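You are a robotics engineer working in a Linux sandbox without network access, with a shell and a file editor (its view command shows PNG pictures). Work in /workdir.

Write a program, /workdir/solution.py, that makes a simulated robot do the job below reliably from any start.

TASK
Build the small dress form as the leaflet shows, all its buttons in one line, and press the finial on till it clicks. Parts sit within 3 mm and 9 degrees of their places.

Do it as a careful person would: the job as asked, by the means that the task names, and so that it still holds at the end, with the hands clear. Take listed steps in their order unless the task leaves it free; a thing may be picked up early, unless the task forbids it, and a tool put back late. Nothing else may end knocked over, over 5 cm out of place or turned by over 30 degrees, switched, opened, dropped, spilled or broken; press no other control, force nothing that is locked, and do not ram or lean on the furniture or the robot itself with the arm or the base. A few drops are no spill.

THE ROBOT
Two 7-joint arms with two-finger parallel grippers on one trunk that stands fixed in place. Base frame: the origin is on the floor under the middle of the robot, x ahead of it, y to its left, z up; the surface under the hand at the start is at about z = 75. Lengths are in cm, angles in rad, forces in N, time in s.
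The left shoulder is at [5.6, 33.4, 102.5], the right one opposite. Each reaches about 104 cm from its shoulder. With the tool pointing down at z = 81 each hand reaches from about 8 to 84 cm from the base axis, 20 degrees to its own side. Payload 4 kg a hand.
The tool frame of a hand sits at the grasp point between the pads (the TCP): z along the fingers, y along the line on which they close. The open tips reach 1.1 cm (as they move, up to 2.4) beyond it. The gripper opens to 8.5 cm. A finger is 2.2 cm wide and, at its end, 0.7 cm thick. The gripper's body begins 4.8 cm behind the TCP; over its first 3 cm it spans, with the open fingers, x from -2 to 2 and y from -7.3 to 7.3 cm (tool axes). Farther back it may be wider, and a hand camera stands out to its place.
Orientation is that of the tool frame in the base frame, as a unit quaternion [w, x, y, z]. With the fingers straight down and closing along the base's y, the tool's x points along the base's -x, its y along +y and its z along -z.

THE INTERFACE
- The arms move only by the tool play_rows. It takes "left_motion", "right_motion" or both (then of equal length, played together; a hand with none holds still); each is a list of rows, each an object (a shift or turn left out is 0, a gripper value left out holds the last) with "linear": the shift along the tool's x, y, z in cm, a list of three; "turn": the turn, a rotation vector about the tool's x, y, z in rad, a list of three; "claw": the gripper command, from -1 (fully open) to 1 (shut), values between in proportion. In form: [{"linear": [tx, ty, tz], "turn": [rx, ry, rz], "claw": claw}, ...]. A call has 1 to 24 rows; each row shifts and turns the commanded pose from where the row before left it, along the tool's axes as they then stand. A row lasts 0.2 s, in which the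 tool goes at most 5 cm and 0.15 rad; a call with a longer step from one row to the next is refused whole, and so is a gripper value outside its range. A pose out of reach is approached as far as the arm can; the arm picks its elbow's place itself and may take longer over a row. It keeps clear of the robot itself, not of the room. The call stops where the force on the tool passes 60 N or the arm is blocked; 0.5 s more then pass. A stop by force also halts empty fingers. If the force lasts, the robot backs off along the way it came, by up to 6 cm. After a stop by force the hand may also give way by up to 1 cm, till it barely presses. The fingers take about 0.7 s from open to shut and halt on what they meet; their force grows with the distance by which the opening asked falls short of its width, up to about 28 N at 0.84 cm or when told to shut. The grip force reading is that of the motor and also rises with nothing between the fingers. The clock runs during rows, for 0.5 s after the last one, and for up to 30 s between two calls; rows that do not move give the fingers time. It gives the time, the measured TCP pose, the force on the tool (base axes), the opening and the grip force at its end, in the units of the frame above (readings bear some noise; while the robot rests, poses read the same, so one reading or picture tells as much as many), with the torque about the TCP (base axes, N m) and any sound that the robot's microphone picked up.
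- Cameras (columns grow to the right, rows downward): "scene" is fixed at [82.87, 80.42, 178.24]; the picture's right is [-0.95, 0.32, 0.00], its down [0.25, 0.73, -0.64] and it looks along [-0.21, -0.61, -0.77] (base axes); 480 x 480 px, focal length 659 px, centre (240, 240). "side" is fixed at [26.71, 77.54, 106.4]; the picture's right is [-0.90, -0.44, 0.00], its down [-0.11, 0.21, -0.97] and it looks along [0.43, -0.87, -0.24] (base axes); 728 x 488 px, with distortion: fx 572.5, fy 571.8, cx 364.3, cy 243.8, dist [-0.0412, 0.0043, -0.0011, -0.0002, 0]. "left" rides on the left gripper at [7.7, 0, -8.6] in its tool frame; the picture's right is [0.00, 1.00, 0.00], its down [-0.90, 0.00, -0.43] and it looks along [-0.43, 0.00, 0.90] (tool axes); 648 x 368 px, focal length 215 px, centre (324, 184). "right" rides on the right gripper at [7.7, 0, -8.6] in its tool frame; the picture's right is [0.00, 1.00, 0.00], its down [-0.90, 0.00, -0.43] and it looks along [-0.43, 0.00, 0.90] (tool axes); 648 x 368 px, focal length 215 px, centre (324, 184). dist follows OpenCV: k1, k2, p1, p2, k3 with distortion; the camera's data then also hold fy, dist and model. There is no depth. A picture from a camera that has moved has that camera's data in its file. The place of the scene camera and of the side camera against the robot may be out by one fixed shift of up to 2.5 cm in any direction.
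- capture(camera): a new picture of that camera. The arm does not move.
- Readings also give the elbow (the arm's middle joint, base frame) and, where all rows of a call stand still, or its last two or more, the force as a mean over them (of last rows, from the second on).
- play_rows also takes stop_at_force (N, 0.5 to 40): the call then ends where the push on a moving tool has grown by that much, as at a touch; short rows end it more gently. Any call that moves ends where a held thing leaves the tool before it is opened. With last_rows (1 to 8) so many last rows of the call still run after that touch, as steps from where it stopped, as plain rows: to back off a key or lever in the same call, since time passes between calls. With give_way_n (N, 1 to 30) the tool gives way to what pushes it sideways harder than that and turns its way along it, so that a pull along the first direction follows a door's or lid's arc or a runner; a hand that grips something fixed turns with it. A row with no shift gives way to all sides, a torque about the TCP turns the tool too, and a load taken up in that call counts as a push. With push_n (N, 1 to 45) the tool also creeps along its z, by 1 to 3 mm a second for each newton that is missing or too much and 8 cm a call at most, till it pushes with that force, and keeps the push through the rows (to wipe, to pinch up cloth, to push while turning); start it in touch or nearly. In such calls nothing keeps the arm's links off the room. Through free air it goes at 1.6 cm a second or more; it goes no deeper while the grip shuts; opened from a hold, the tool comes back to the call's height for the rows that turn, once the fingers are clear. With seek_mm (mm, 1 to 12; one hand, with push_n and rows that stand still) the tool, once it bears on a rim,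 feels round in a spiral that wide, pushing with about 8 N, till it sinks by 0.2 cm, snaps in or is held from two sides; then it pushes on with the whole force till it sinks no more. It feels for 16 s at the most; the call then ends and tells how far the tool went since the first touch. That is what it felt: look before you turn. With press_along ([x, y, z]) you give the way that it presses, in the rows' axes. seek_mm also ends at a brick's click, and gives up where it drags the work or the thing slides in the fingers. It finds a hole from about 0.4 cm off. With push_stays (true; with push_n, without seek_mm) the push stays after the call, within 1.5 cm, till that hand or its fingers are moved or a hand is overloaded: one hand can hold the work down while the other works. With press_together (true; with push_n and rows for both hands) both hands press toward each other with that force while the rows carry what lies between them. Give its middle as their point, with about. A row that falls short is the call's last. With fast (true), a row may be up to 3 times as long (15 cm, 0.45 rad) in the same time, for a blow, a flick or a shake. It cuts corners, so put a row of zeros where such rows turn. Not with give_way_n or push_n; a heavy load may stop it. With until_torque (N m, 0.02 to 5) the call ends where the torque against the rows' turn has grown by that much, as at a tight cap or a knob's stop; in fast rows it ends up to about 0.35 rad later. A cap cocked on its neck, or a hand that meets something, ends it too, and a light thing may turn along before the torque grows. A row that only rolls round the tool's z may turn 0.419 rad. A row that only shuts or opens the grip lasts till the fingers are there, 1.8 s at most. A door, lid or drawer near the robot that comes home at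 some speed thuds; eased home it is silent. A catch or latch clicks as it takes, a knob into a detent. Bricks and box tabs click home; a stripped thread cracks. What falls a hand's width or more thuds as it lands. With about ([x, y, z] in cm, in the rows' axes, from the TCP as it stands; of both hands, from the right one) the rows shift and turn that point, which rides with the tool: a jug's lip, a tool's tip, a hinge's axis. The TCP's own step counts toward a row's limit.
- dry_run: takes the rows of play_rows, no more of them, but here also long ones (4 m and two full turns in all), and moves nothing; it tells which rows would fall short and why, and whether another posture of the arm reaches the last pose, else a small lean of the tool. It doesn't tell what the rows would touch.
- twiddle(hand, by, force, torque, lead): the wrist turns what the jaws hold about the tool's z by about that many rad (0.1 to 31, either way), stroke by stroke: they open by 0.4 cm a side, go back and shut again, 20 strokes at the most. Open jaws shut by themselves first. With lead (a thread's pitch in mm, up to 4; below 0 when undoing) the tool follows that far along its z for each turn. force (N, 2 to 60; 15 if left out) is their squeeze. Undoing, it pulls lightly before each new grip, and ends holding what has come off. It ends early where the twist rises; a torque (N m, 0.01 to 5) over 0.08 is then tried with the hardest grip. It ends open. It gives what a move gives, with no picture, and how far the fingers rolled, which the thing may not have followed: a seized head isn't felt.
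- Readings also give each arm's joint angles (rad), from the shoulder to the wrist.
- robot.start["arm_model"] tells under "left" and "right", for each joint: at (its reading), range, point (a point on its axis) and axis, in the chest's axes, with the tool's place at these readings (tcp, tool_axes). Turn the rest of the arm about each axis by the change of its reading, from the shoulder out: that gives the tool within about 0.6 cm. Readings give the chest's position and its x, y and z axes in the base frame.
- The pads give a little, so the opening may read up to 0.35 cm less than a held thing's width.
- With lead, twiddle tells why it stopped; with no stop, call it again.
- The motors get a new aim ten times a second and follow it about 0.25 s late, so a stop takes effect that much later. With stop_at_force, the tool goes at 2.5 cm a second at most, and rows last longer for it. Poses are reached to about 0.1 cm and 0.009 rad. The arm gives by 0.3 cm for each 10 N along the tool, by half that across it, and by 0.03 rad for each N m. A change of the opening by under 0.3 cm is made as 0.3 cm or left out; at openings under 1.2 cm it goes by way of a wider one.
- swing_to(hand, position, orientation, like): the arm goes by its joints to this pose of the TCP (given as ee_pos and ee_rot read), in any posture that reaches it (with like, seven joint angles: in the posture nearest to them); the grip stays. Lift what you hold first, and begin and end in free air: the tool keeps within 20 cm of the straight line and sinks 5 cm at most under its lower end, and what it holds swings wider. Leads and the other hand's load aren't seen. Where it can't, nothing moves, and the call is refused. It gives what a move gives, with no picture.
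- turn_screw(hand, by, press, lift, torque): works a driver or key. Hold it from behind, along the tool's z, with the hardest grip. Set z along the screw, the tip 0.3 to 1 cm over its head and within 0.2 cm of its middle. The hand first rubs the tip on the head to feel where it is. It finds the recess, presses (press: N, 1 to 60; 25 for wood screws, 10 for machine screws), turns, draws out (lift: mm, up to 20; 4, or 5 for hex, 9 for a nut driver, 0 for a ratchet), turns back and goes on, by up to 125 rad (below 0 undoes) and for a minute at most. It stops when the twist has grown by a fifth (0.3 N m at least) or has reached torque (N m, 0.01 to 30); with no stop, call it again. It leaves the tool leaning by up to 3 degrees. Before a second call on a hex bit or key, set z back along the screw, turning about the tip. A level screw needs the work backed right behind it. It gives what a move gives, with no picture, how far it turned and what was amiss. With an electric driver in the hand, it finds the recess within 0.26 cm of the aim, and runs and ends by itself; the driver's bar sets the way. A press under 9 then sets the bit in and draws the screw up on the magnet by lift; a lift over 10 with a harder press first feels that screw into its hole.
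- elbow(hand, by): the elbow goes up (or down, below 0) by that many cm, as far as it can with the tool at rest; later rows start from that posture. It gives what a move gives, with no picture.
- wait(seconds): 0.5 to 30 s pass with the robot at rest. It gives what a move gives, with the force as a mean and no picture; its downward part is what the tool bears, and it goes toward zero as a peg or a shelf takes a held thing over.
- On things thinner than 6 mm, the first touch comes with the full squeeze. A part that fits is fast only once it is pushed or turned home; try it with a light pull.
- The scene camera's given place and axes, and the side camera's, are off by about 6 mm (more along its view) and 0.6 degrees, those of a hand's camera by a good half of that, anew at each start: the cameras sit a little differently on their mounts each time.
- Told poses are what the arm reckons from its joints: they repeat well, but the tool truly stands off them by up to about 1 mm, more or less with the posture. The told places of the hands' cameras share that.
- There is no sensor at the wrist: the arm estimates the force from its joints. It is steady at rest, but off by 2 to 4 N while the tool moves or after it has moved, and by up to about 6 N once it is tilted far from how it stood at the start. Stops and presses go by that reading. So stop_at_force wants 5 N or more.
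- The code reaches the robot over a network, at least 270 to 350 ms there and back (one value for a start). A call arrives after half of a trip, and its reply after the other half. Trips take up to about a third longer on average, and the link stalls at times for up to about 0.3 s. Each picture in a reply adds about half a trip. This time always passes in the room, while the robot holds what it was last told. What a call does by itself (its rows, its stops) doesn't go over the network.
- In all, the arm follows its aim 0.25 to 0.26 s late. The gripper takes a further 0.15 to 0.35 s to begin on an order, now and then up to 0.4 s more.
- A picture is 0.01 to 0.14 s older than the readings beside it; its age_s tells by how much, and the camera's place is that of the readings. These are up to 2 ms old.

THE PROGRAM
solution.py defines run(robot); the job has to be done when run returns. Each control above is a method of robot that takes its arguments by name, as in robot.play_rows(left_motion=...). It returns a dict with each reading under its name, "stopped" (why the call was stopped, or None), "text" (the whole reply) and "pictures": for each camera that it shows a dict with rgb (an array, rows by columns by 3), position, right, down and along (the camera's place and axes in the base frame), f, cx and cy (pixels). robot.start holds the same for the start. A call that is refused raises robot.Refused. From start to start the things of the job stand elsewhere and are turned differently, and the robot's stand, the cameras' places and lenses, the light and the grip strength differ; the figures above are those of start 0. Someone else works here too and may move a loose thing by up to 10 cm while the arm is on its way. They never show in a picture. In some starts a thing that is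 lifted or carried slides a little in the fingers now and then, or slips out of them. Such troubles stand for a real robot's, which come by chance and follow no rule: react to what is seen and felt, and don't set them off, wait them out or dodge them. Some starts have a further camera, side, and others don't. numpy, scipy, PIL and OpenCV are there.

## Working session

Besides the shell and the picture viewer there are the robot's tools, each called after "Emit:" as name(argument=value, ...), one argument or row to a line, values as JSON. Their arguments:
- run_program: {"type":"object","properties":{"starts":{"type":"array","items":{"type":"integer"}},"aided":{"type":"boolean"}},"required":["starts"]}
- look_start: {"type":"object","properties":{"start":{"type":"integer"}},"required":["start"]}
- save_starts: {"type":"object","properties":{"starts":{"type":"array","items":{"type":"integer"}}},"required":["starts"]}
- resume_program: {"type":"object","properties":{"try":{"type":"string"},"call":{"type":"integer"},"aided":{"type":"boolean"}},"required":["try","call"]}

Start 0 reads:
t: 0.0
left_ee_pos: [44.77, 30.78, 110.72]
left_ee_rot: [0.001, 0.0, 1.0, 0.0]
left_ft_force: [0.0, 0.0, 0.0]
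left_ft_torque: [0.0, 0.0, 0.0]
left_finger_gap: 8.53
left_grasp_force: 0.0
left_joint angles: [-0.771, 0.393, -1.227, 1.438, 0.368, 1.566, 2.71]
left_elbow: [16.51, 44.51, 141.6]
right_ee_pos: [50.3, -20.45, 102.45]
right_ee_rot: [0.0, 0.0, 1.0, 0.0]
right_ft_force: [0.0, 0.0, 0.0]
right_ft_torque: [0.0, 0.0, 0.0]
right_finger_gap: 8.53
right_grasp_force: 0.1
right_joint angles: [-0.304, 0.555, -0.972, 1.426, 0.457, 1.4, 2.468]
right_elbow: [26.5, -40.31, 138.51]
chest position: [-0.01, 0.01, 102.47]
chest axes: [[1.0, -0.0002, 0.0], [0.0002, 1.0, 0.0], [0.0, 0.0, 1.0]]
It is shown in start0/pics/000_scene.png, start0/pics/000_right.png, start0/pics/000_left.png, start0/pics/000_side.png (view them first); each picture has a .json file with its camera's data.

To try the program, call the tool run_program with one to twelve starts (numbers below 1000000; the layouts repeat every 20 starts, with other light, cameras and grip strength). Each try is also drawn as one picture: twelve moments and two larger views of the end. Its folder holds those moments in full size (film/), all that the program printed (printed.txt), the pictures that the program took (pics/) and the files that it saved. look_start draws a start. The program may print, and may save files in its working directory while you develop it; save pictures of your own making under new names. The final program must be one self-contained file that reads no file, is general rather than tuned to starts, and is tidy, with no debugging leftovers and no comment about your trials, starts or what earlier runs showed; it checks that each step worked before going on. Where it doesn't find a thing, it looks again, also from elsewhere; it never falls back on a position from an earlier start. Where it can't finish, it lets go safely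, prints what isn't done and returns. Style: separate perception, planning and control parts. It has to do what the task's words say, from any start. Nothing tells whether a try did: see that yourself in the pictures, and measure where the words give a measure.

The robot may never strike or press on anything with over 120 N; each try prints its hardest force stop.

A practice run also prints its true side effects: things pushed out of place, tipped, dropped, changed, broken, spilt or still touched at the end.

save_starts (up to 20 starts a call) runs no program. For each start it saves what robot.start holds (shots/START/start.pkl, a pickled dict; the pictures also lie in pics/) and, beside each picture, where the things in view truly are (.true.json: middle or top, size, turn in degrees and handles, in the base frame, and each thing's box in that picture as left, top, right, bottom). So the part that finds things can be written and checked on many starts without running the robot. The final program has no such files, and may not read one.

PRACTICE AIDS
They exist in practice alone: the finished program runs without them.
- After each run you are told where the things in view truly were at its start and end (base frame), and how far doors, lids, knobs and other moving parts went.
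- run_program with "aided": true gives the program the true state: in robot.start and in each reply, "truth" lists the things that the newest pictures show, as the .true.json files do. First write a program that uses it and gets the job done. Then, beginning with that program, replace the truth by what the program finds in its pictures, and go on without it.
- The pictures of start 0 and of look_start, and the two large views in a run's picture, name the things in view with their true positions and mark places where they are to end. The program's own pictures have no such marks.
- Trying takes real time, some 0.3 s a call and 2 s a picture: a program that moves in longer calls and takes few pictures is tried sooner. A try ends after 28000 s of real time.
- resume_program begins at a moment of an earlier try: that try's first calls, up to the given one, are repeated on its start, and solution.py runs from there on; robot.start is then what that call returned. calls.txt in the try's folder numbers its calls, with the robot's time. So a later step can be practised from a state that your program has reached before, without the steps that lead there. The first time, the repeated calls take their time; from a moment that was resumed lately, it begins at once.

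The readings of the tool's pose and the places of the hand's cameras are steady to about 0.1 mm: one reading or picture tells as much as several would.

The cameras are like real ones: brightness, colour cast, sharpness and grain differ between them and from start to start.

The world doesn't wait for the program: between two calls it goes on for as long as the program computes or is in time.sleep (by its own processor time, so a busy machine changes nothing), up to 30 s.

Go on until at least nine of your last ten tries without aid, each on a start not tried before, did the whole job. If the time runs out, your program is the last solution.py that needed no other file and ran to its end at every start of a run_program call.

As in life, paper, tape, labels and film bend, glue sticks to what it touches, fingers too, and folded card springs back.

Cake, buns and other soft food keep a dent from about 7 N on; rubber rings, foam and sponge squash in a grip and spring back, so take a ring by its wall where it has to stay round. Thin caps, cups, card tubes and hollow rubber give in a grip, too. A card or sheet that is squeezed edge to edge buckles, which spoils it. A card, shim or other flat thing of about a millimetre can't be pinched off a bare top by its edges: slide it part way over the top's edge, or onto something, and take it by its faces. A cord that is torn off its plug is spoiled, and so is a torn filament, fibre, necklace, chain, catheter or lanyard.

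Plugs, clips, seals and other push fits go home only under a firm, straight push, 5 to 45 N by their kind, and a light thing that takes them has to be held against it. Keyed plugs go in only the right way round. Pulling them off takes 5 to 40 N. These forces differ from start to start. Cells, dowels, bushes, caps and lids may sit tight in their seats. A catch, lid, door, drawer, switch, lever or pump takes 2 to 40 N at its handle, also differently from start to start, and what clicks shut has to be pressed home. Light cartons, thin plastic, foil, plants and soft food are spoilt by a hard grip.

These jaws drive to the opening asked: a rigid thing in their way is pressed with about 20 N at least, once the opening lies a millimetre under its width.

```bash
cd /workdir; ls -laR . | head -60; cat start0/pics/*.json; nproc; free -g; python3 -V
```

```text
.:
total 16
drwxr-xr-x  4 agent agent 4096 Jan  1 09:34 .
drwxr-xr-x 22 root  root  4096 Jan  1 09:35 ..
drwxr-xr-x  2 agent agent 4096 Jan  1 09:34 pics
drwxr-xr-x  3 agent agent 4096 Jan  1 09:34 start0

./pics:
total 8
drwxr-xr-x 2 agent agent 4096 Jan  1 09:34 .
drwxr-xr-x 4 agent agent 4096 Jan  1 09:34 ..

./start0:
total 12
drwxr-xr-x 3 agent agent 4096 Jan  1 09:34 .
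drwxr-xr-x 4 agent agent 4096 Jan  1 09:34 ..
drwxr-xr-x 2 agent agent 4096 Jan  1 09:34 pics

./start0/pics:
total 1580
drwxr-xr-x 2 agent agent   4096 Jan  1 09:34 .
drwxr-xr-x 3 agent agent   4096 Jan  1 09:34 ..
-rw-r--r-- 1 agent agent    194 Jan  1  1970 000_left.json
-rw-r--r-- 1 agent agent 345845 Jan  1  1970 000_left.png
-rw-r--r-- 1 agent agent    193 Jan  1  1970 000_right.json
-rw-r--r-- 1 agent agent 360076 Jan  1  1970 000_right.png
-rw-r--r-- 1 agent agent    195 Jan  1  1970 000_scene.json
-rw-r--r-- 1 agent agent 364957 Jan  1  1970 000_scene.png
-rw-r--r-- 1 agent agent    275 Jan  1  1970 000_side.json
-rw-r--r-- 1 agent agent 515139 Jan  1  1970 000_side.png
{"position": [37.15, 30.74, 119.33], "right": [0.0012, 1.0, 0.0003], "down": [0.9023, -0.0011, 0.4312], "along": [0.4312, -0.0003, -0.9023], "f": 214.6, "cx": 324.0, "cy": 184.0, "age_s": 0.031}{"position": [42.57, -20.38, 111.13], "right": [0.0013, 1.0, -0.0], "down": [0.9028, -0.0012, 0.4299], "along": [0.4299, -0.0006, -0.9028], "f": 214.6, "cx": 324.0, "cy": 184.0, "age_s": 0.037}{"position": [82.87, 80.42, 178.24], "right": [-0.9466, 0.3223, 0.0], "down": [0.247, 0.7254, -0.6425], "along": [-0.2071, -0.6082, -0.7663], "f": 659.4, "cx": 240.0, "cy": 240.0, "age_s": 0.017}{"position": [26.71, 77.54, 106.4], "right": [-0.8956, -0.4449, 0.0], "down": [-0.106, 0.2135, -0.9712], "along": [0.4321, -0.8698, -0.2383], "f": 572.5, "cx": 364.3, "cy": 243.8, "fy": 571.8, "dist": [-0.0412, 0.0043, -0.0011, -0.0002, 0], "model": "radial", "age_s": 0.046}2
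               total        used        free      shared  buff/cache   available
Mem:               3           0           3           0           0           3
Swap:              0           0           0
Python 3.13.15
```

View /workdir/start0/pics/000_scene.png

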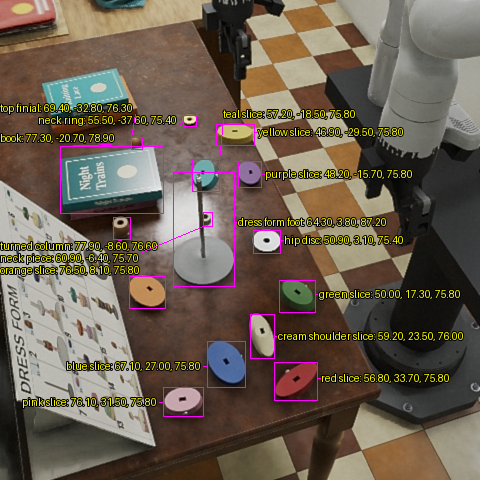

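View /workdir/start0/pics/000_right.png

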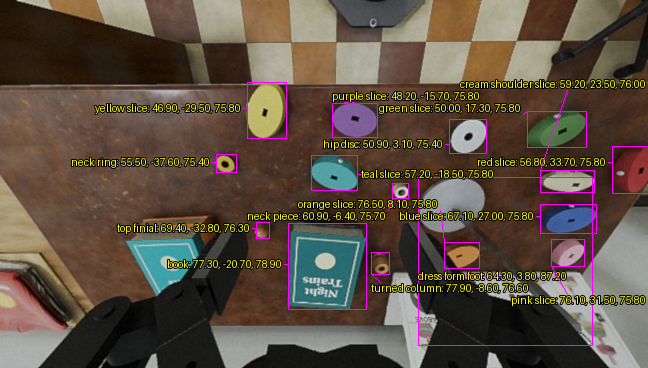

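View /workdir/start0/pics/000_left.png

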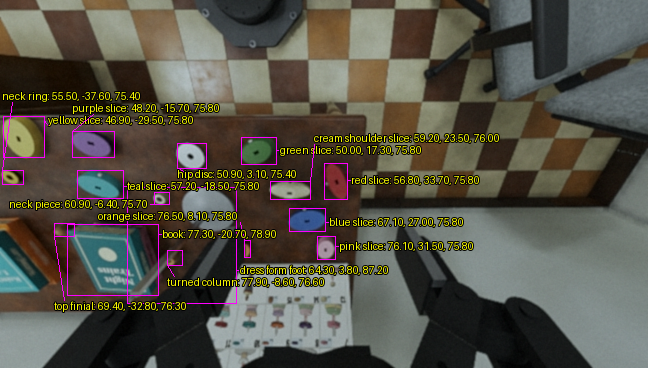

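View /workdir/start0/pics/000_side.png

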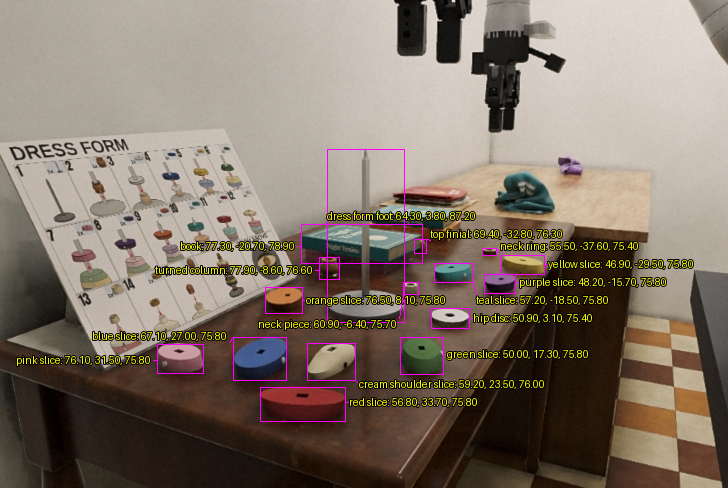

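Emit:
save_starts(
  starts=[0,1,2,3,4,5,6,7,8,9,10,11,12,13,14,15,16,17,18,19],
)

```text
shots/0: start.pkl, pics/000_scene.true.json, pics/000_right.true.json, pics/000_left.true.json, pics/000_side.true.json
shots/1: start.pkl, pics/000_scene.true.json, pics/000_right.true.json, pics/000_left.true.json, pics/000_side.true.json
shots/2: start.pkl, pics/000_scene.true.json, pics/000_right.true.json, pics/000_left.true.json, pics/000_side.true.json
shots/3: start.pkl, pics/000_scene.true.json, pics/000_right.true.json, pics/000_left.true.json, pics/000_side.true.json
shots/4: start.pkl, pics/000_scene.true.json, pics/000_right.true.json, pics/000_left.true.json, pics/000_side.true.json
shots/5: start.pkl, pics/000_scene.true.json, pics/000_right.true.json, pics/000_left.true.json, pics/000_side.true.json
shots/6: start.pkl, pics/000_scene.true.json, pics/000_right.true.json, pics/000_left.true.json, pics/000_side.true.json
shots/7: start.pkl, pics/000_scene.true.json, pics/000_right.true.json, pics/000_left.true.json, pics/000_side.true.json
shots/8: start.pkl, pics/000_scene.true.json, pics/000_right.true.json, pics/000_left.true.json, pics/000_side.true.json
shots/9: start.pkl, pics/000_scene.true.json, pics/000_right.true.json, pics/000_left.true.json, pics/000_side.true.json
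shots/10: start.pkl, pics/000_scene.true.json, pics/000_right.true.json, pics/000_left.true.json, pics/000_side.true.json
shots/11: start.pkl, pics/000_scene.true.json, pics/000_right.true.json, pics/000_left.true.json, pics/000_side.true.json
shots/12: start.pkl, pics/000_scene.true.json, pics/000_right.true.json, pics/000_left.true.json, pics/000_side.true.json
shots/13: start.pkl, pics/000_scene.true.json, pics/000_right.true.json, pics/000_left.true.json, pics/000_side.true.json
shots/14: start.pkl, pics/000_scene.true.json, pics/000_right.true.json, pics/000_left.true.json, pics/000_side.true.json
shots/15: start.pkl, pics/000_scene.true.json, pics/000_right.true.json, pics/000_left.true.json, pics/000_side.true.json
shots/16: start.pkl, pics/000_scene.true.json, pics/000_right.true.json, pics/000_left.true.json, pics/000_side.true.json
shots/17: start.pkl, pics/000_scene.true.json, pics/000_right.true.json, pics/000_left.true.json, pics/000_side.true.json
shots/18: start.pkl, pics/000_scene.true.json, pics/000_right.true.json, pics/000_left.true.json, pics/000_side.true.json
shots/19: start.pkl, pics/000_scene.true.json, pics/000_right.true.json, pics/000_left.true.json, pics/000_side.true.json
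```

```bash
cd /workdir; ls shots/0 shots/0/pics; cat shots/0/pics/000_scene.true.json; python3 -c "
import pickle
d=pickle.load(open('shots/0/start.pkl','rb'))
for k,v in d.items():
    if k=='pictures':
        for c,p in v.items(): print(c,{a:(b.shape if hasattr(b,'shape') and a=='rgb' else b) for a,b in p.items()})
    else: print(k,repr(v))
"; pip list 2>/dev/null
```

```text
shots/0:
pics
start.pkl

shots/0/pics:
000_left.json
000_left.png
000_left.true.json
000_right.json
000_right.png
000_right.true.json
000_scene.json
000_scene.png
000_scene.true.json
000_side.json
000_side.png
000_side.true.json
{"time_s": 0.0, "things": [{"name": "dress form foot", "centre": [64.3, 3.8, 87.2], "size": [12.0, 12.0, 24.5], "yaw": 87.0, "tilt": 0, "foot_top_z": [75.0, 99.5], "box": [173, 172, 234, 286]}, {"name": "turned column", "centre": [77.9, -8.6, 76.6], "size": [3.4, 3.4, 3.2], "yaw": -151.0, "tilt": 0, "foot_top_z": [75.0, 78.2], "box": [113, 217, 130, 239]}, {"name": "hip disc", "centre": [50.9, 3.1, 75.4], "size": [5.4, 5.4, 0.9], "yaw": 46.0, "tilt": 0, "foot_top_z": [75.0, 75.9], "box": [253, 230, 280, 253]}, {"name": "blue slice", "centre": [67.1, 27.0, 75.8], "size": [8.7, 5.6, 1.6], "yaw": -79.0, "tilt": 0, "foot_top_z": [75.0, 76.6], "box": [207, 341, 245, 387]}, {"name": "yellow slice", "centre": [46.9, -29.5, 75.8], "size": [8.7, 5.6, 1.6], "yaw": -22.0, "tilt": 0, "foot_top_z": [75.0, 76.6], "box": [216, 124, 254, 145]}, {"name": "green slice", "centre": [50.0, 17.3, 75.8], "size": [7.9, 5.1, 1.6], "yaw": -63.0, "tilt": 0, "foot_top_z": [75.0, 76.6], "box": [279, 280, 315, 312]}, {"name": "pink slice", "centre": [76.1, 31.5, 75.8], "size": [6.5, 4.4, 1.6], "yaw": 174.0, "tilt": 0, "foot_top_z": [75.0, 76.6], "box": [163, 387, 203, 416]}, {"name": "purple slice",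 "centre": [48.2, -15.7, 75.8], "size": [6.9, 4.9, 1.6], "yaw": 78.0, "tilt": 0, "foot_top_z": [75.0, 76.6], "box": [238, 161, 261, 187]}, {"name": "orange slice", "centre": [76.5, 8.1, 75.8], "size": [7.9, 5.6, 1.6], "yaw": 116.0, "tilt": 0, "foot_top_z": [75.0, 76.6], "box": [129, 276, 165, 308]}, {"name": "teal slice", "centre": [57.2, -18.5, 75.8], "size": [8.3, 5.6, 1.6], "yaw": -112.0, "tilt": 0, "foot_top_z": [75.0, 76.6], "box": [192, 159, 219, 191]}, {"name": "red slice", "centre": [56.8, 33.7, 75.8], "size": [8.9, 4.7, 1.6], "yaw": 21.0, "tilt": 0, "foot_top_z": [75.0, 76.6], "box": [274, 362, 317, 400]}, {"name": "cream shoulder slice", "centre": [59.2, 23.5, 76.0], "size": [8.9, 3.8, 2.1], "yaw": -93.0, "tilt": 0, "foot_top_z": [75.0, 77.1], "box": [250, 314, 274, 358]}, {"name": "neck piece", "centre": [60.9, -6.4, 75.7], "size": [2.6, 2.6, 1.4], "yaw": 42.0, "tilt": 0, "foot_top_z": [75.0, 76.4], "box": [203, 212, 212, 226]}, {"name": "neck ring", "centre": [55.5, -37.6, 75.4], "size": [3.0, 3.0, 0.9], "yaw": -173.0, "tilt": 0, "foot_top_z": [75.0, 75.9], "box": [183, 115, 196, 126]}, {"name": "top finial", "centre": [69.4, -32.8, 76.3], "size": [2.4, 2.4, 2.7], "yaw": 134.0, "tilt": 0, "foot_top_z": [75.0, 77.7], "box": [131, 137, 142, 149]}, {"name": "book", "centre": [77.3, -20.7, 78.9], "size": [13.5, 20.0, 2.6], "yaw": -96.0, "tilt": 0, "foot_top_z": [77.6, 80.2], "box": [60, 146, 163, 213]}]}stopped None
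text 't: 0.0\nleft_ee_pos: [44.77, 30.78, 110.72]\nleft_ee_rot: [0.001, 0.0, 1.0, 0.0]\nleft_ft_force: [0.0, 0.0, 0.0]\nleft_ft_torque: [0.0, 0.0, 0.0]\nleft_finger_gap: 8.53\nleft_grasp_force: 0.0\nleft_joint angles: [-0.771, 0.393, -1.227, 1.438, 0.368, 1.566, 2.71]\nleft_elbow: [16.51, 44.51, 141.6]\nright_ee_pos: [50.3, -20.45, 102.45]\nright_ee_rot: [0.0, 0.0, 1.0, 0.0]\nright_ft_force: [0.0, 0.0, 0.0]\nright_ft_torque: [0.0, 0.0, 0.0]\nright_finger_gap: 8.53\nright_grasp_force: 0.1\nright_joint angles: [-0.304, 0.555, -0.972, 1.426, 0.457, 1.4, 2.468]\nright_elbow: [26.5, -40.31, 138.51]\nchest position: [-0.01, 0.01, 102.47]\nchest axes: [[1.0, -0.0002, 0.0], [0.0002, 1.0, 0.0], [0.0, 0.0, 1.0]]'
t 0.0
left_ee_pos [44.77, 30.78, 110.72]
left_ee_rot [0.001, 0.0, 1.0, 0.0]
left_ft_force [0.0, 0.0, 0.0]
left_ft_torque [0.0, 0.0, 0.0]
left_finger_gap 8.53
left_grasp_force 0.0
left_joint angles [-0.771, 0.393, -1.227, 1.438, 0.368, 1.566, 2.71]
left_elbow [16.51, 44.51, 141.6]
right_ee_pos [50.3, -20.45, 102.45]
right_ee_rot [0.0, 0.0, 1.0, 0.0]
right_ft_force [0.0, 0.0, 0.0]
right_ft_torque [0.0, 0.0, 0.0]
right_finger_gap 8.53
right_grasp_force 0.1
right_joint angles [-0.304, 0.555, -0.972, 1.426, 0.457, 1.4, 2.468]
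right_elbow [26.5, -40.31, 138.51]
chest position [-0.01, 0.01, 102.47]
chest axes [[1.0, -0.0002, 0.0], [0.0002, 1.0, 0.0], [0.0, 0.0, 1.0]]
scene {'position': array([ 82.87,  80.42, 178.24]), 'right': array([-0.9466,  0.3223,  0.    ]), 'down': array([ 0.247 ,  0.7254, -0.6425]), 'along': array([-0.2071, -0.6082, -0.7663]), 'f': 659.4, 'cx': 240.0, 'cy': 240.0, 'age_s': 0.017, 'rgb': (480, 480, 3)}
right {'position': array([ 42.57, -20.38, 111.13]), 'right': array([ 0.0013,  1.    , -0.    ]), 'down': array([ 0.9028, -0.0012,  0.4299]), 'along': array([ 4.299e-01, -6.000e-04, -9.028e-01]), 'f': 214.6, 'cx': 324.0, 'cy': 184.0, 'age_s': 0.037, 'rgb': (368, 648, 3)}
left {'position': array([ 37.15,  30.74, 119.33]), 'right': array([1.2e-03, 1.0e+00, 3.0e-04]), 'down': array([ 0.9023, -0.0011,  0.4312]), 'along': array([ 4.312e-01, -3.000e-04, -9.023e-01]), 'f': 214.6, 'cx': 324.0, 'cy': 184.0, 'age_s': 0.031, 'rgb': (368, 648, 3)}
side {'position': array([ 26.71,  77.54, 106.4 ]), 'right': array([-0.8956, -0.4449,  0.    ]), 'down': array([-0.106 ,  0.2135, -0.9712]), 'along': array([ 0.4321, -0.8698, -0.2383]), 'f': 572.5, 'cx': 364.3, 'cy': 243.8, 'fy': 571.8, 'dist': array([-0.0412,  0.0043, -0.0011, -0.0002,  0.    ]), 'model': 'radial', 'age_s': 0.046, 'rgb': (488, 728, 3)}
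arm_model {'left': {'at': [-0.77178, 0.39235, -1.22714, 1.43745, 0.36844, 1.56486, 2.71032], 'range': [[-3.05433, 3.05433], [-2.19911, 2.19911], [-3.05433, 3.05433], [0.03491, 2.53073], [-3.05433, 3.05433], [-2.04204, 2.04204], [-3.05433, 3.05433]], 'point': [[6.0, 33.0, -12.84], [5.63, 33.39, 0.0], [10.95, 39.45, 19.44], [16.46, 44.52, 39.11], [35.15, 35.26, 39.24], [44.76, 30.82, 39.18], [44.77, 30.8, 22.44]], 'axis': [[0.0, 0.0, -1.0], [-0.6974, 0.7167, 0.0], [0.274, 0.2667, 0.924], [0.3886, 0.8482, -0.36], [0.9083, -0.4182, -0.0049], [0.4182, 0.9083, 0.0002], [0.001, -0.0002, -1.0]], 'slides': [False, False, False, False, False, False, False], 'tcp': [44.79, 30.79, 8.23], 'tool_axes': [[-1.0, 0.0002, -0.001], [0.0002, 1.0, -0.0002], [0.001, -0.0002, -1.0]]}, 'right': {'at': [-0.30404, 0.55467, -0.97128, 1.42593, 0.45693, 1.39888, 2.46772], 'range': [[-3.05433, 3.05433], [-2.19911, 2.19911], [-3.05433, 3.05433], [0.03491, 2.53073], [-3.05433, 3.05433], [-2.04204, 2.04204], [-3.05433, 3.05433]], 'point': [[6.0, -33.0, -12.84], [5.84, -33.51, 0.0], [16.22, -37.44, 17.88], [26.47, -40.28, 36.04], [42.2, -26.99, 32.75], [50.35, -20.47, 30.93], [50.33, -20.46, 14.19]], 'axis': [[0.0, 0.0, 1.0], [0.2995, 0.9541, 0.0], [-0.5025, 0.1577, -0.8501], [-0.5007, 0.7485, 0.4349], [-0.77, -0.6146, 0.1714], [-0.6238, 0.7816, 0.0001], [0.0004, 0.0001, 1.0]], 'slides': [False, False, False, False, False, False, False], 'tcp': [50.33, -20.46, -0.02], 'tool_axes': [[-1.0, 0.0003, 0.0004], [0.0003, 1.0, -0.0001], [-0.0004, -0.0001, -1.0]]}}
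```

```bash
cd /workdir; python3 -c "
import cv2, scipy, numpy, PIL; print(cv2.__version__, scipy.__version__, numpy.__version__, PIL.__version__)
import numpy as np
for cam in ['scene','side']:
    ims=[]
    for s in range(20):
        im=cv2.imread(f'shots/{s}/pics/000_{cam}.png')
        if im is None: print(s,'no',cam); continue
        cv2.putText(im,str(s),(5,25),0,0.8,(0,255,255),2)
        ims.append(im)
    print([i.shape for i in ims])
    if cam=='scene':
        for k in range(2):
            a=ims[k*10:k*10+10]
            a=[cv2.resize(i,(480,480)) for i in a]+[np.zeros((480,480,3),np.uint8)]*2
            cv2.imwrite(f'm_{cam}{k}.png',np.vstack([np.hstack(a[i*4:i*4+4]) for i in range(3)]))
"; python3 -c "import matplotlib; print(matplotlib.__version__)"; python3 -c "import torch"; python3 -c "import mujoco"; python3 -c "import sklearn"; python3 -c "import skimage"; which gcc g++ cc
```

```text
4.12.0 1.16.1 2.3.5 12.3.0
[(480, 480, 3), (480, 480, 3), (480, 480, 3), (480, 480, 3), (480, 480, 3), (480, 480, 3), (480, 480, 3), (480, 480, 3), (480, 480, 3), (480, 480, 3), (480, 480, 3), (480, 480, 3), (480, 480, 3), (480, 480, 3), (480, 480, 3), (480, 480, 3), (480, 480, 3), (480, 480, 3), (480, 480, 3), (480, 480, 3)]
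[(488, 728, 3), (488, 728, 3), (488, 728, 3), (488, 728, 3), (488, 728, 3), (488, 728, 3), (488, 728, 3), (488, 728, 3), (488, 728, 3), (488, 728, 3), (488, 728, 3), (488, 728, 3), (488, 728, 3), (488, 728, 3), (488, 728, 3), (488, 728, 3), (488, 728, 3), (488, 728, 3), (488, 728, 3), (488, 728, 3)]Traceback (most recent call last):
  File "<string>", line 1, in <module>
    import matplotlib; print(matplotlib.__version__)
    ^^^^^^^^^^^^^^^^^
ModuleNotFoundError: No module named 'matplotlib'
Traceback (most recent call last):
  File "<string>", line 1, in <module>
    import torch
ModuleNotFoundError: No module named 'torch'
Traceback (most recent call last):
  File "<string>", line 1, in <module>
    import sklearn
ModuleNotFoundError: No module named 'sklearn'
Traceback (most recent call last):
  File "<string>", line 1, in <module>
    import skimage
ModuleNotFoundError: No module named 'skimage'
which: no gcc in (/usr/local/sbin:/usr/local/bin:/usr/sbin:/usr/bin:/sbin:/bin)
which: no g++ in (/usr/local/sbin:/usr/local/bin:/usr/sbin:/usr/bin:/sbin:/bin)
which: no cc in (/usr/local/sbin:/usr/local/bin:/usr/sbin:/usr/bin:/sbin:/bin)
```

View /workdir/m_scene0.png

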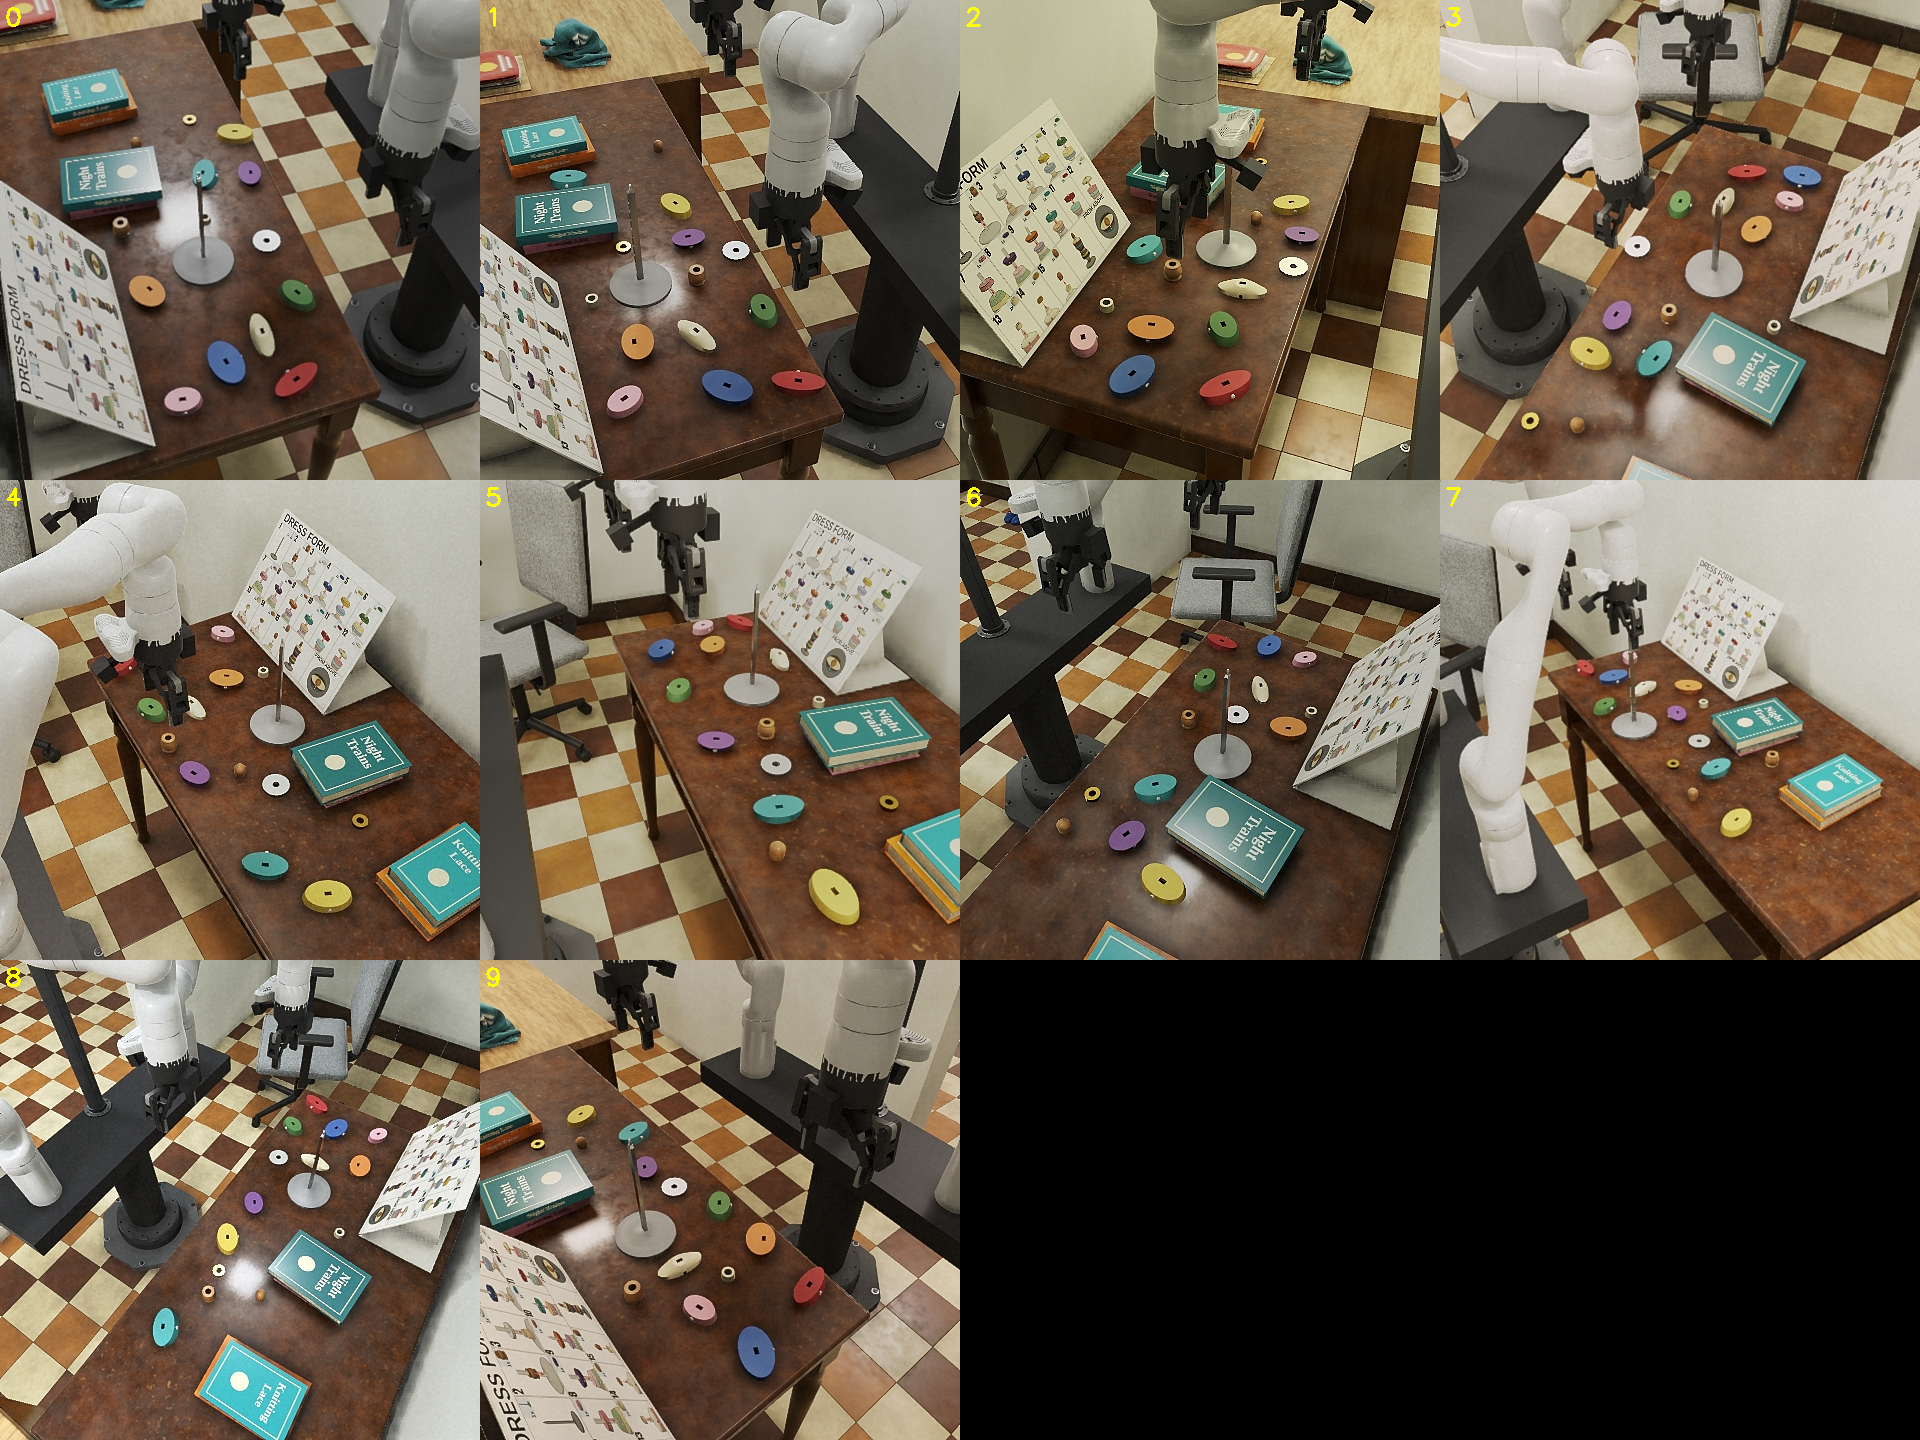

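View /workdir/m_scene1.png

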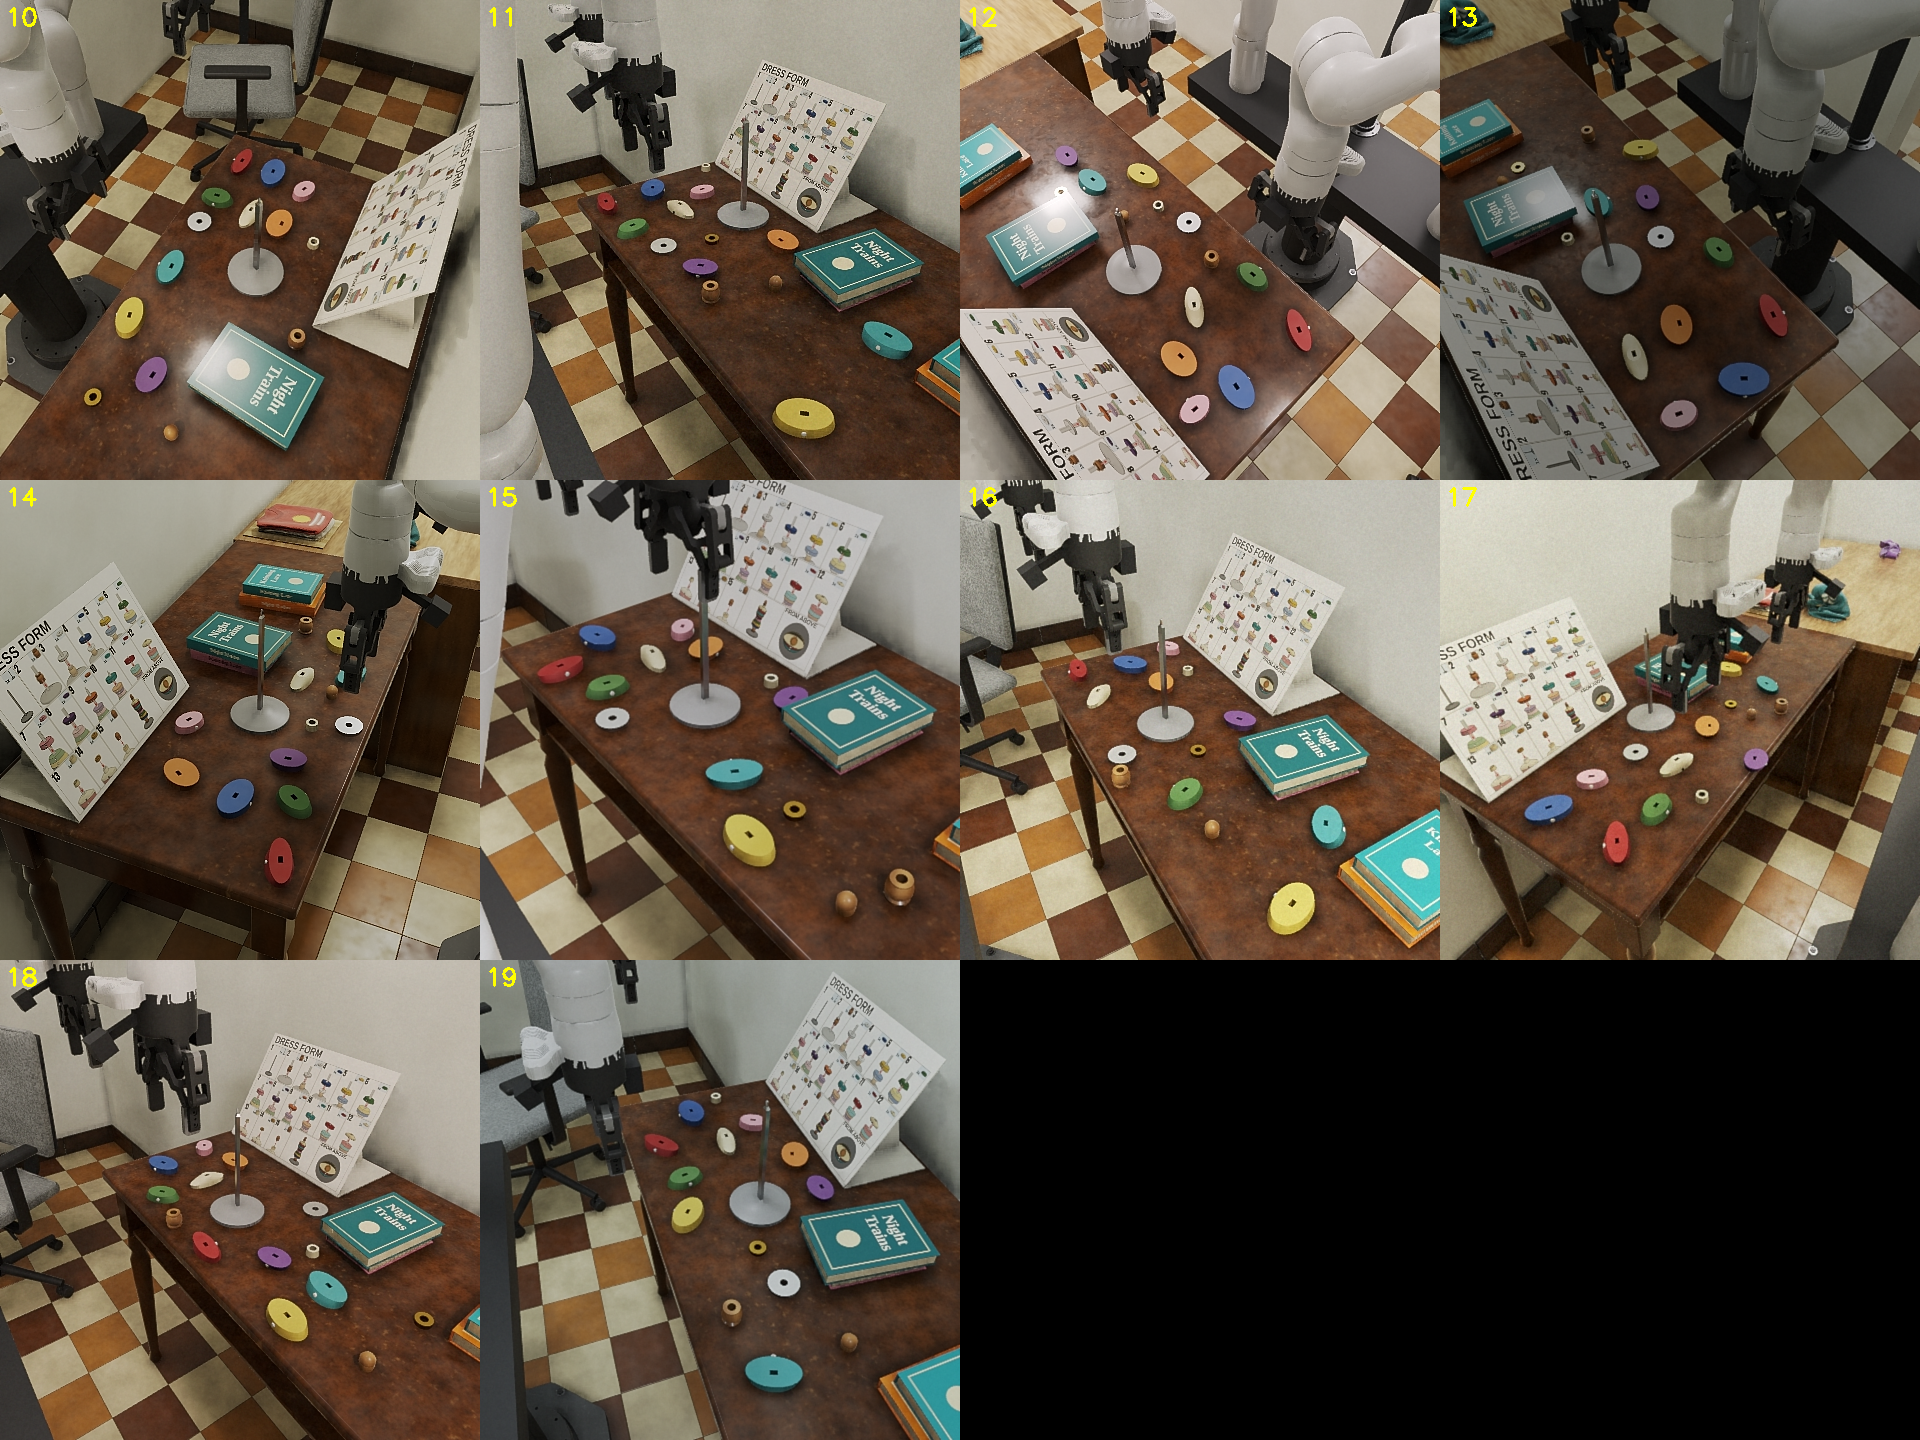

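```bash
cd /workdir; cat > truth.py <<'E'
import json,glob,pickle
import numpy as np
def truth(s):
    T={}
    for f in glob.glob(f'/workdir/shots/{s}/pics/*.true.json'):
        for t in json.load(open(f))['things']:
            T.setdefault(t['name'],[])
            if not any(np.allclose(t['centre'],u['centre']) for u in T[t['name']]): T[t['name']].append(t)
    return T
def start(s): return pickle.load(open(f'/workdir/shots/{s}/start.pkl','rb'))
E
python3 -c "
from truth import *
import collections
A=collections.defaultdict(list)
for s in range(20):
    T=truth(s); d=start(s)
    print(s,len(T),d['left_ee_pos'],d['right_ee_pos'],d['left_ee_rot'],d['chest position'],T['dress form foot'][0]['centre'],T['dress form foot'][0]['yaw'],[ (b['centre'],b['yaw']) for b in T.get('book',[])], list(d['pictures']))
    for k,v in T.items():
        for t in v: A[k].append(t)
for k,v in A.items():
    c=np.array([t['centre'] for t in v]); sz=np.array([t['size'] for t in v])
    print(k,len(v),c.min(0),c.max(0),sz.min(0),sz.max(0),set(t['tilt'] for t in v), set(sum([list(t.keys()) for t in v],[])))
"
```

```text
0 16 [44.77, 30.78, 110.72] [50.3, -20.45, 102.45] [0.001, 0.0, 1.0, 0.0] [-0.01, 0.01, 102.47] [64.3, 3.8, 87.2] 87.0 [([77.3, -20.7, 78.9], -96.0)] ['scene', 'right', 'left', 'side']
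1 15 [51.75, 35.78, 103.64] [44.67, -10.82, 110.49] [0.001, 0.001, 1.0, 0.0] [-0.01, 0.01, 102.47] [67.1, 6.2, 87.2] 5.0 [] ['scene', 'right', 'left', 'side']
2 16 [50.63, 36.99, 105.53] [45.1, -8.73, 111.13] [0.001, 0.0, 1.0, -0.001] [-0.0, 0.0, 102.47] [55.8, 2.0, 87.2] -177.0 [([72.3, -15.7, 78.9], -96.0)] ['scene', 'right', 'left', 'side']
3 16 [47.62, 26.25, 103.36] [52.02, -15.69, 102.27] [0.0, 0.0, 1.0, 0.001] [0.01, -0.01, 102.48] [63.8, -1.5, 87.2] 166.0 [([77.3, -20.7, 78.9], -96.0)] ['scene', 'right', 'left', 'side']
4 15 [47.95, 25.58, 106.65] [41.1, -20.63, 108.55] [0.0, 0.0, 1.0, 0.0] [-0.0, 0.0, 102.49] [71.7, -7.2, 87.2] 40.0 [] ['scene', 'right', 'left', 'side']
5 16 [44.99, 30.49, 103.5] [45.12, -8.86, 107.17] [0.001, 0.0, 1.0, -0.001] [0.0, -0.01, 102.49] [65.9, 8.6, 87.2] -100.0 [([77.3, -15.7, 78.9], -96.0)] ['scene', 'right', 'left', 'side']
6 15 [46.84, 27.62, 106.2] [44.4, -11.97, 107.04] [0.0, 0.0, 1.0, 0.0] [0.0, -0.0, 102.49] [71.8, -9.6, 87.2] -89.0 [] ['scene', 'right', 'left', 'side']
7 15 [41.77, 19.31, 106.98] [44.27, -12.32, 109.19] [0.001, 0.0, 1.0, 0.0] [0.0, -0.01, 102.48] [51.8, -0.5, 87.2] 172.0 [] ['scene', 'right', 'left', 'side']
8 15 [49.63, 21.97, 102.77] [43.93, -13.61, 108.84] [-0.001, 0.001, 1.0, 0.0] [0.01, -0.0, 102.46] [68.6, 7.0, 87.2] -91.0 [] ['scene', 'right', 'left', 'side']
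9 16 [49.58, 29.21, 106.86] [50.84, -19.02, 105.2] [0.0, 0.0, 1.0, 0.0] [0.0, -0.01, 102.49] [64.7, 0.8, 87.2] -94.0 [([77.3, -20.7, 78.9], -96.0)] ['scene', 'right', 'left', 'side']
10 16 [41.87, 34.69, 110.36] [45.48, -6.77, 105.19] [0.001, 0.001, 1.0, -0.001] [-0.0, 0.01, 102.48] [66.8, 12.0, 87.2] 156.0 [([77.3, -10.7, 78.9], -96.0)] ['scene', 'right', 'left', 'side']
11 15 [44.94, 30.55, 103.53] [37.23, -5.41, 104.15] [0.0, 0.0, 1.0, 0.0] [-0.01, 0.01, 102.47] [67.6, 10.2, 87.2] 175.0 [] ['scene', 'right', 'left', 'side']
12 16 [51.82, 16.46, 103.42] [48.75, -24.0, 101.61] [0.0, 0.0, 1.0, 0.0] [0.01, 0.01, 102.47] [67.1, -7.6, 87.2] -71.0 [([77.3, -25.7, 78.9], -96.0)] ['scene', 'right', 'left', 'side']
13 16 [50.34, 20.42, 104.53] [50.27, -20.81, 105.81] [0.0, 0.0, 1.0, 0.0] [-0.0, 0.0, 102.5] [64.1, -3.3, 87.2] 167.0 [([72.3, -25.7, 78.9], -96.0)] ['scene', 'right', 'left', 'side']
14 16 [46.27, 28.53, 109.05] [51.62, -16.99, 101.83] [0.0, 0.0, 1.0, 0.0] [0.01, 0.01, 102.5] [69.8, 3.7, 87.2] -93.0 [([82.3, -15.7, 78.9], -96.0)] ['scene', 'right', 'left', 'side']
15 16 [48.23, 25.01, 105.61] [43.16, -15.96, 109.02] [0.0, 0.0, 1.0, 0.0] [-0.0, 0.0, 102.49] [57.9, 0.1, 87.2] 180.0 [([72.3, -20.7, 78.9], -96.0)] ['scene', 'right', 'left', 'side']
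16 16 [45.26, 30.04, 105.81] [44.65, -11.01, 107.02] [-0.001, -0.001, 1.0, 0.0] [0.02, -0.0, 102.49] [60.6, 3.8, 87.2] -77.0 [([77.3, -20.7, 78.9], -96.0)] ['scene', 'right', 'left', 'side']
17 16 [45.8, 29.3, 103.75] [45.65, -4.69, 100.95] [0.001, 0.0, 1.0, -0.001] [0.01, 0.01, 102.48] [73.1, 7.0, 87.2] -76.0 [([77.3, -10.7, 78.9], -96.0)] ['scene', 'right', 'left', 'side']
18 15 [43.27, 15.47, 109.56] [42.6, -17.32, 110.0] [0.0, 0.0, 1.0, 0.0] [-0.01, 0.0, 102.47] [65.3, -0.5, 87.2] 72.0 [] ['scene', 'right', 'left', 'side']
19 15 [48.53, 39.71, 107.41] [37.58, -2.01, 103.69] [0.0, 0.0, 1.0, 0.0] [-0.0, 0.0, 102.48] [64.3, 6.8, 87.2] -83.0 [] ['scene', 'right', 'left', 'side']
dress form foot 20 [51.8 -9.6 87.2] [73.1 12.  87.2] [12.  12.  24.5] [12.  12.  24.5] {0} {'name', 'size', 'box', 'yaw', 'tilt', 'foot_top_z', 'centre'}
turned column 20 [ 45.7 -44.9  76.6] [80.6 13.  76.6] [3.4 3.4 3.2] [3.4 3.4 3.2] {0} {'name', 'size', 'box', 'yaw', 'tilt', 'foot_top_z', 'centre'}
hip disc 20 [ 42.  -21.5  75.4] [79.3 19.9 75.4] [5.4 5.4 0.9] [5.4 5.4 0.9] {0} {'name', 'size', 'box', 'yaw', 'tilt', 'foot_top_z', 'centre'}
blue slice 20 [52.3 24.7 75.8] [71.6 42.5 75.8] [8.7 5.6 1.6] [8.7 5.6 1.6] {0} {'name', 'size', 'box', 'yaw', 'tilt', 'foot_top_z', 'centre'}
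yellow slice 20 [ 40.8 -46.9  75.8] [75.5  8.2 75.8] [8.7 5.6 1.6] [8.7 5.6 1.6] {0} {'name', 'size', 'box', 'yaw', 'tilt', 'foot_top_z', 'centre'}
green slice 20 [ 43.6 -16.9  75.8] [57.2 30.8 75.8] [7.9 5.1 1.6] [7.9 5.1 1.6] {0} {'name', 'size', 'box', 'yaw', 'tilt', 'foot_top_z', 'centre'}
pink slice 20 [65.3 11.8 75.8] [81.7 38.9 75.8] [6.5 4.4 1.6] [6.5 4.4 1.6] {0} {'name', 'size', 'box', 'yaw', 'tilt', 'foot_top_z', 'centre'}
purple slice 20 [ 42.6 -43.4  75.8] [77.1 14.9 75.8] [6.9 4.9 1.6] [6.9 4.9 1.6] {0} {'name', 'size', 'box', 'yaw', 'tilt', 'foot_top_z', 'centre'}
orange slice 20 [48.1 -3.8 75.8] [80.9 28.7 75.8] [7.9 5.6 1.6] [7.9 5.6 1.6] {0} {'name', 'size', 'box', 'yaw', 'tilt', 'foot_top_z', 'centre'}
teal slice 20 [ 49.8 -44.3  75.8] [74.5  7.9 75.8] [8.3 5.6 1.6] [8.3 5.6 1.6] {0} {'name', 'size', 'box', 'yaw', 'tilt', 'foot_top_z', 'centre'}
red slice 20 [43.  -7.4 75.8] [76.1 41.5 75.8] [8.9 4.7 1.6] [8.9 4.7 1.6] {0} {'name', 'size', 'box', 'yaw', 'tilt', 'foot_top_z', 'centre'}
cream shoulder slice 20 [ 49.3 -11.   76. ] [77.3 27.5 76. ] [8.9 3.8 2.1] [8.9 3.8 2.1] {0} {'name', 'size', 'box', 'yaw', 'tilt', 'foot_top_z', 'centre'}
neck piece 20 [ 48.  -20.4  75.7] [83.6 44.3 75.7] [2.6 2.6 1.4] [2.6 2.6 1.4] {0} {'name', 'size', 'box', 'yaw', 'tilt', 'foot_top_z', 'centre'}
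neck ring 20 [ 46.7 -45.2  75.4] [73.1  5.6 75.4] [3.  3.  0.9] [3.  3.  0.9] {0} {'name', 'size', 'box', 'yaw', 'tilt', 'foot_top_z', 'centre'}
top finial 20 [ 46.5 -43.8  76.3] [72.9 -7.2 76.3] [2.4 2.4 2.7] [2.4 2.4 2.7] {0} {'name', 'size', 'box', 'yaw', 'tilt', 'foot_top_z', 'centre'}
book 12 [ 72.3 -25.7  78.9] [ 82.3 -10.7  78.9] [13.5 20.   2.6] [13.5 20.   2.6] {0} {'name', 'size', 'box', 'yaw', 'tilt', 'foot_top_z', 'centre'}
```

```bash
cd /workdir; python3 -c "
import cv2, numpy as np
ims=[]
for s in range(12):
    im=cv2.imread(f'shots/{s}/pics/000_side.png')
    cv2.putText(im,str(s),(5,25),0,0.8,(0,255,255),2)
    ims.append(im)
cv2.imwrite('m_side.png',cv2.resize(np.vstack([np.hstack(ims[i*3:i*3+3]) for i in range(4)]),None,fx=0.9,fy=0.9,interpolation=cv2.INTER_AREA))
"
```

```text
(no output)
```

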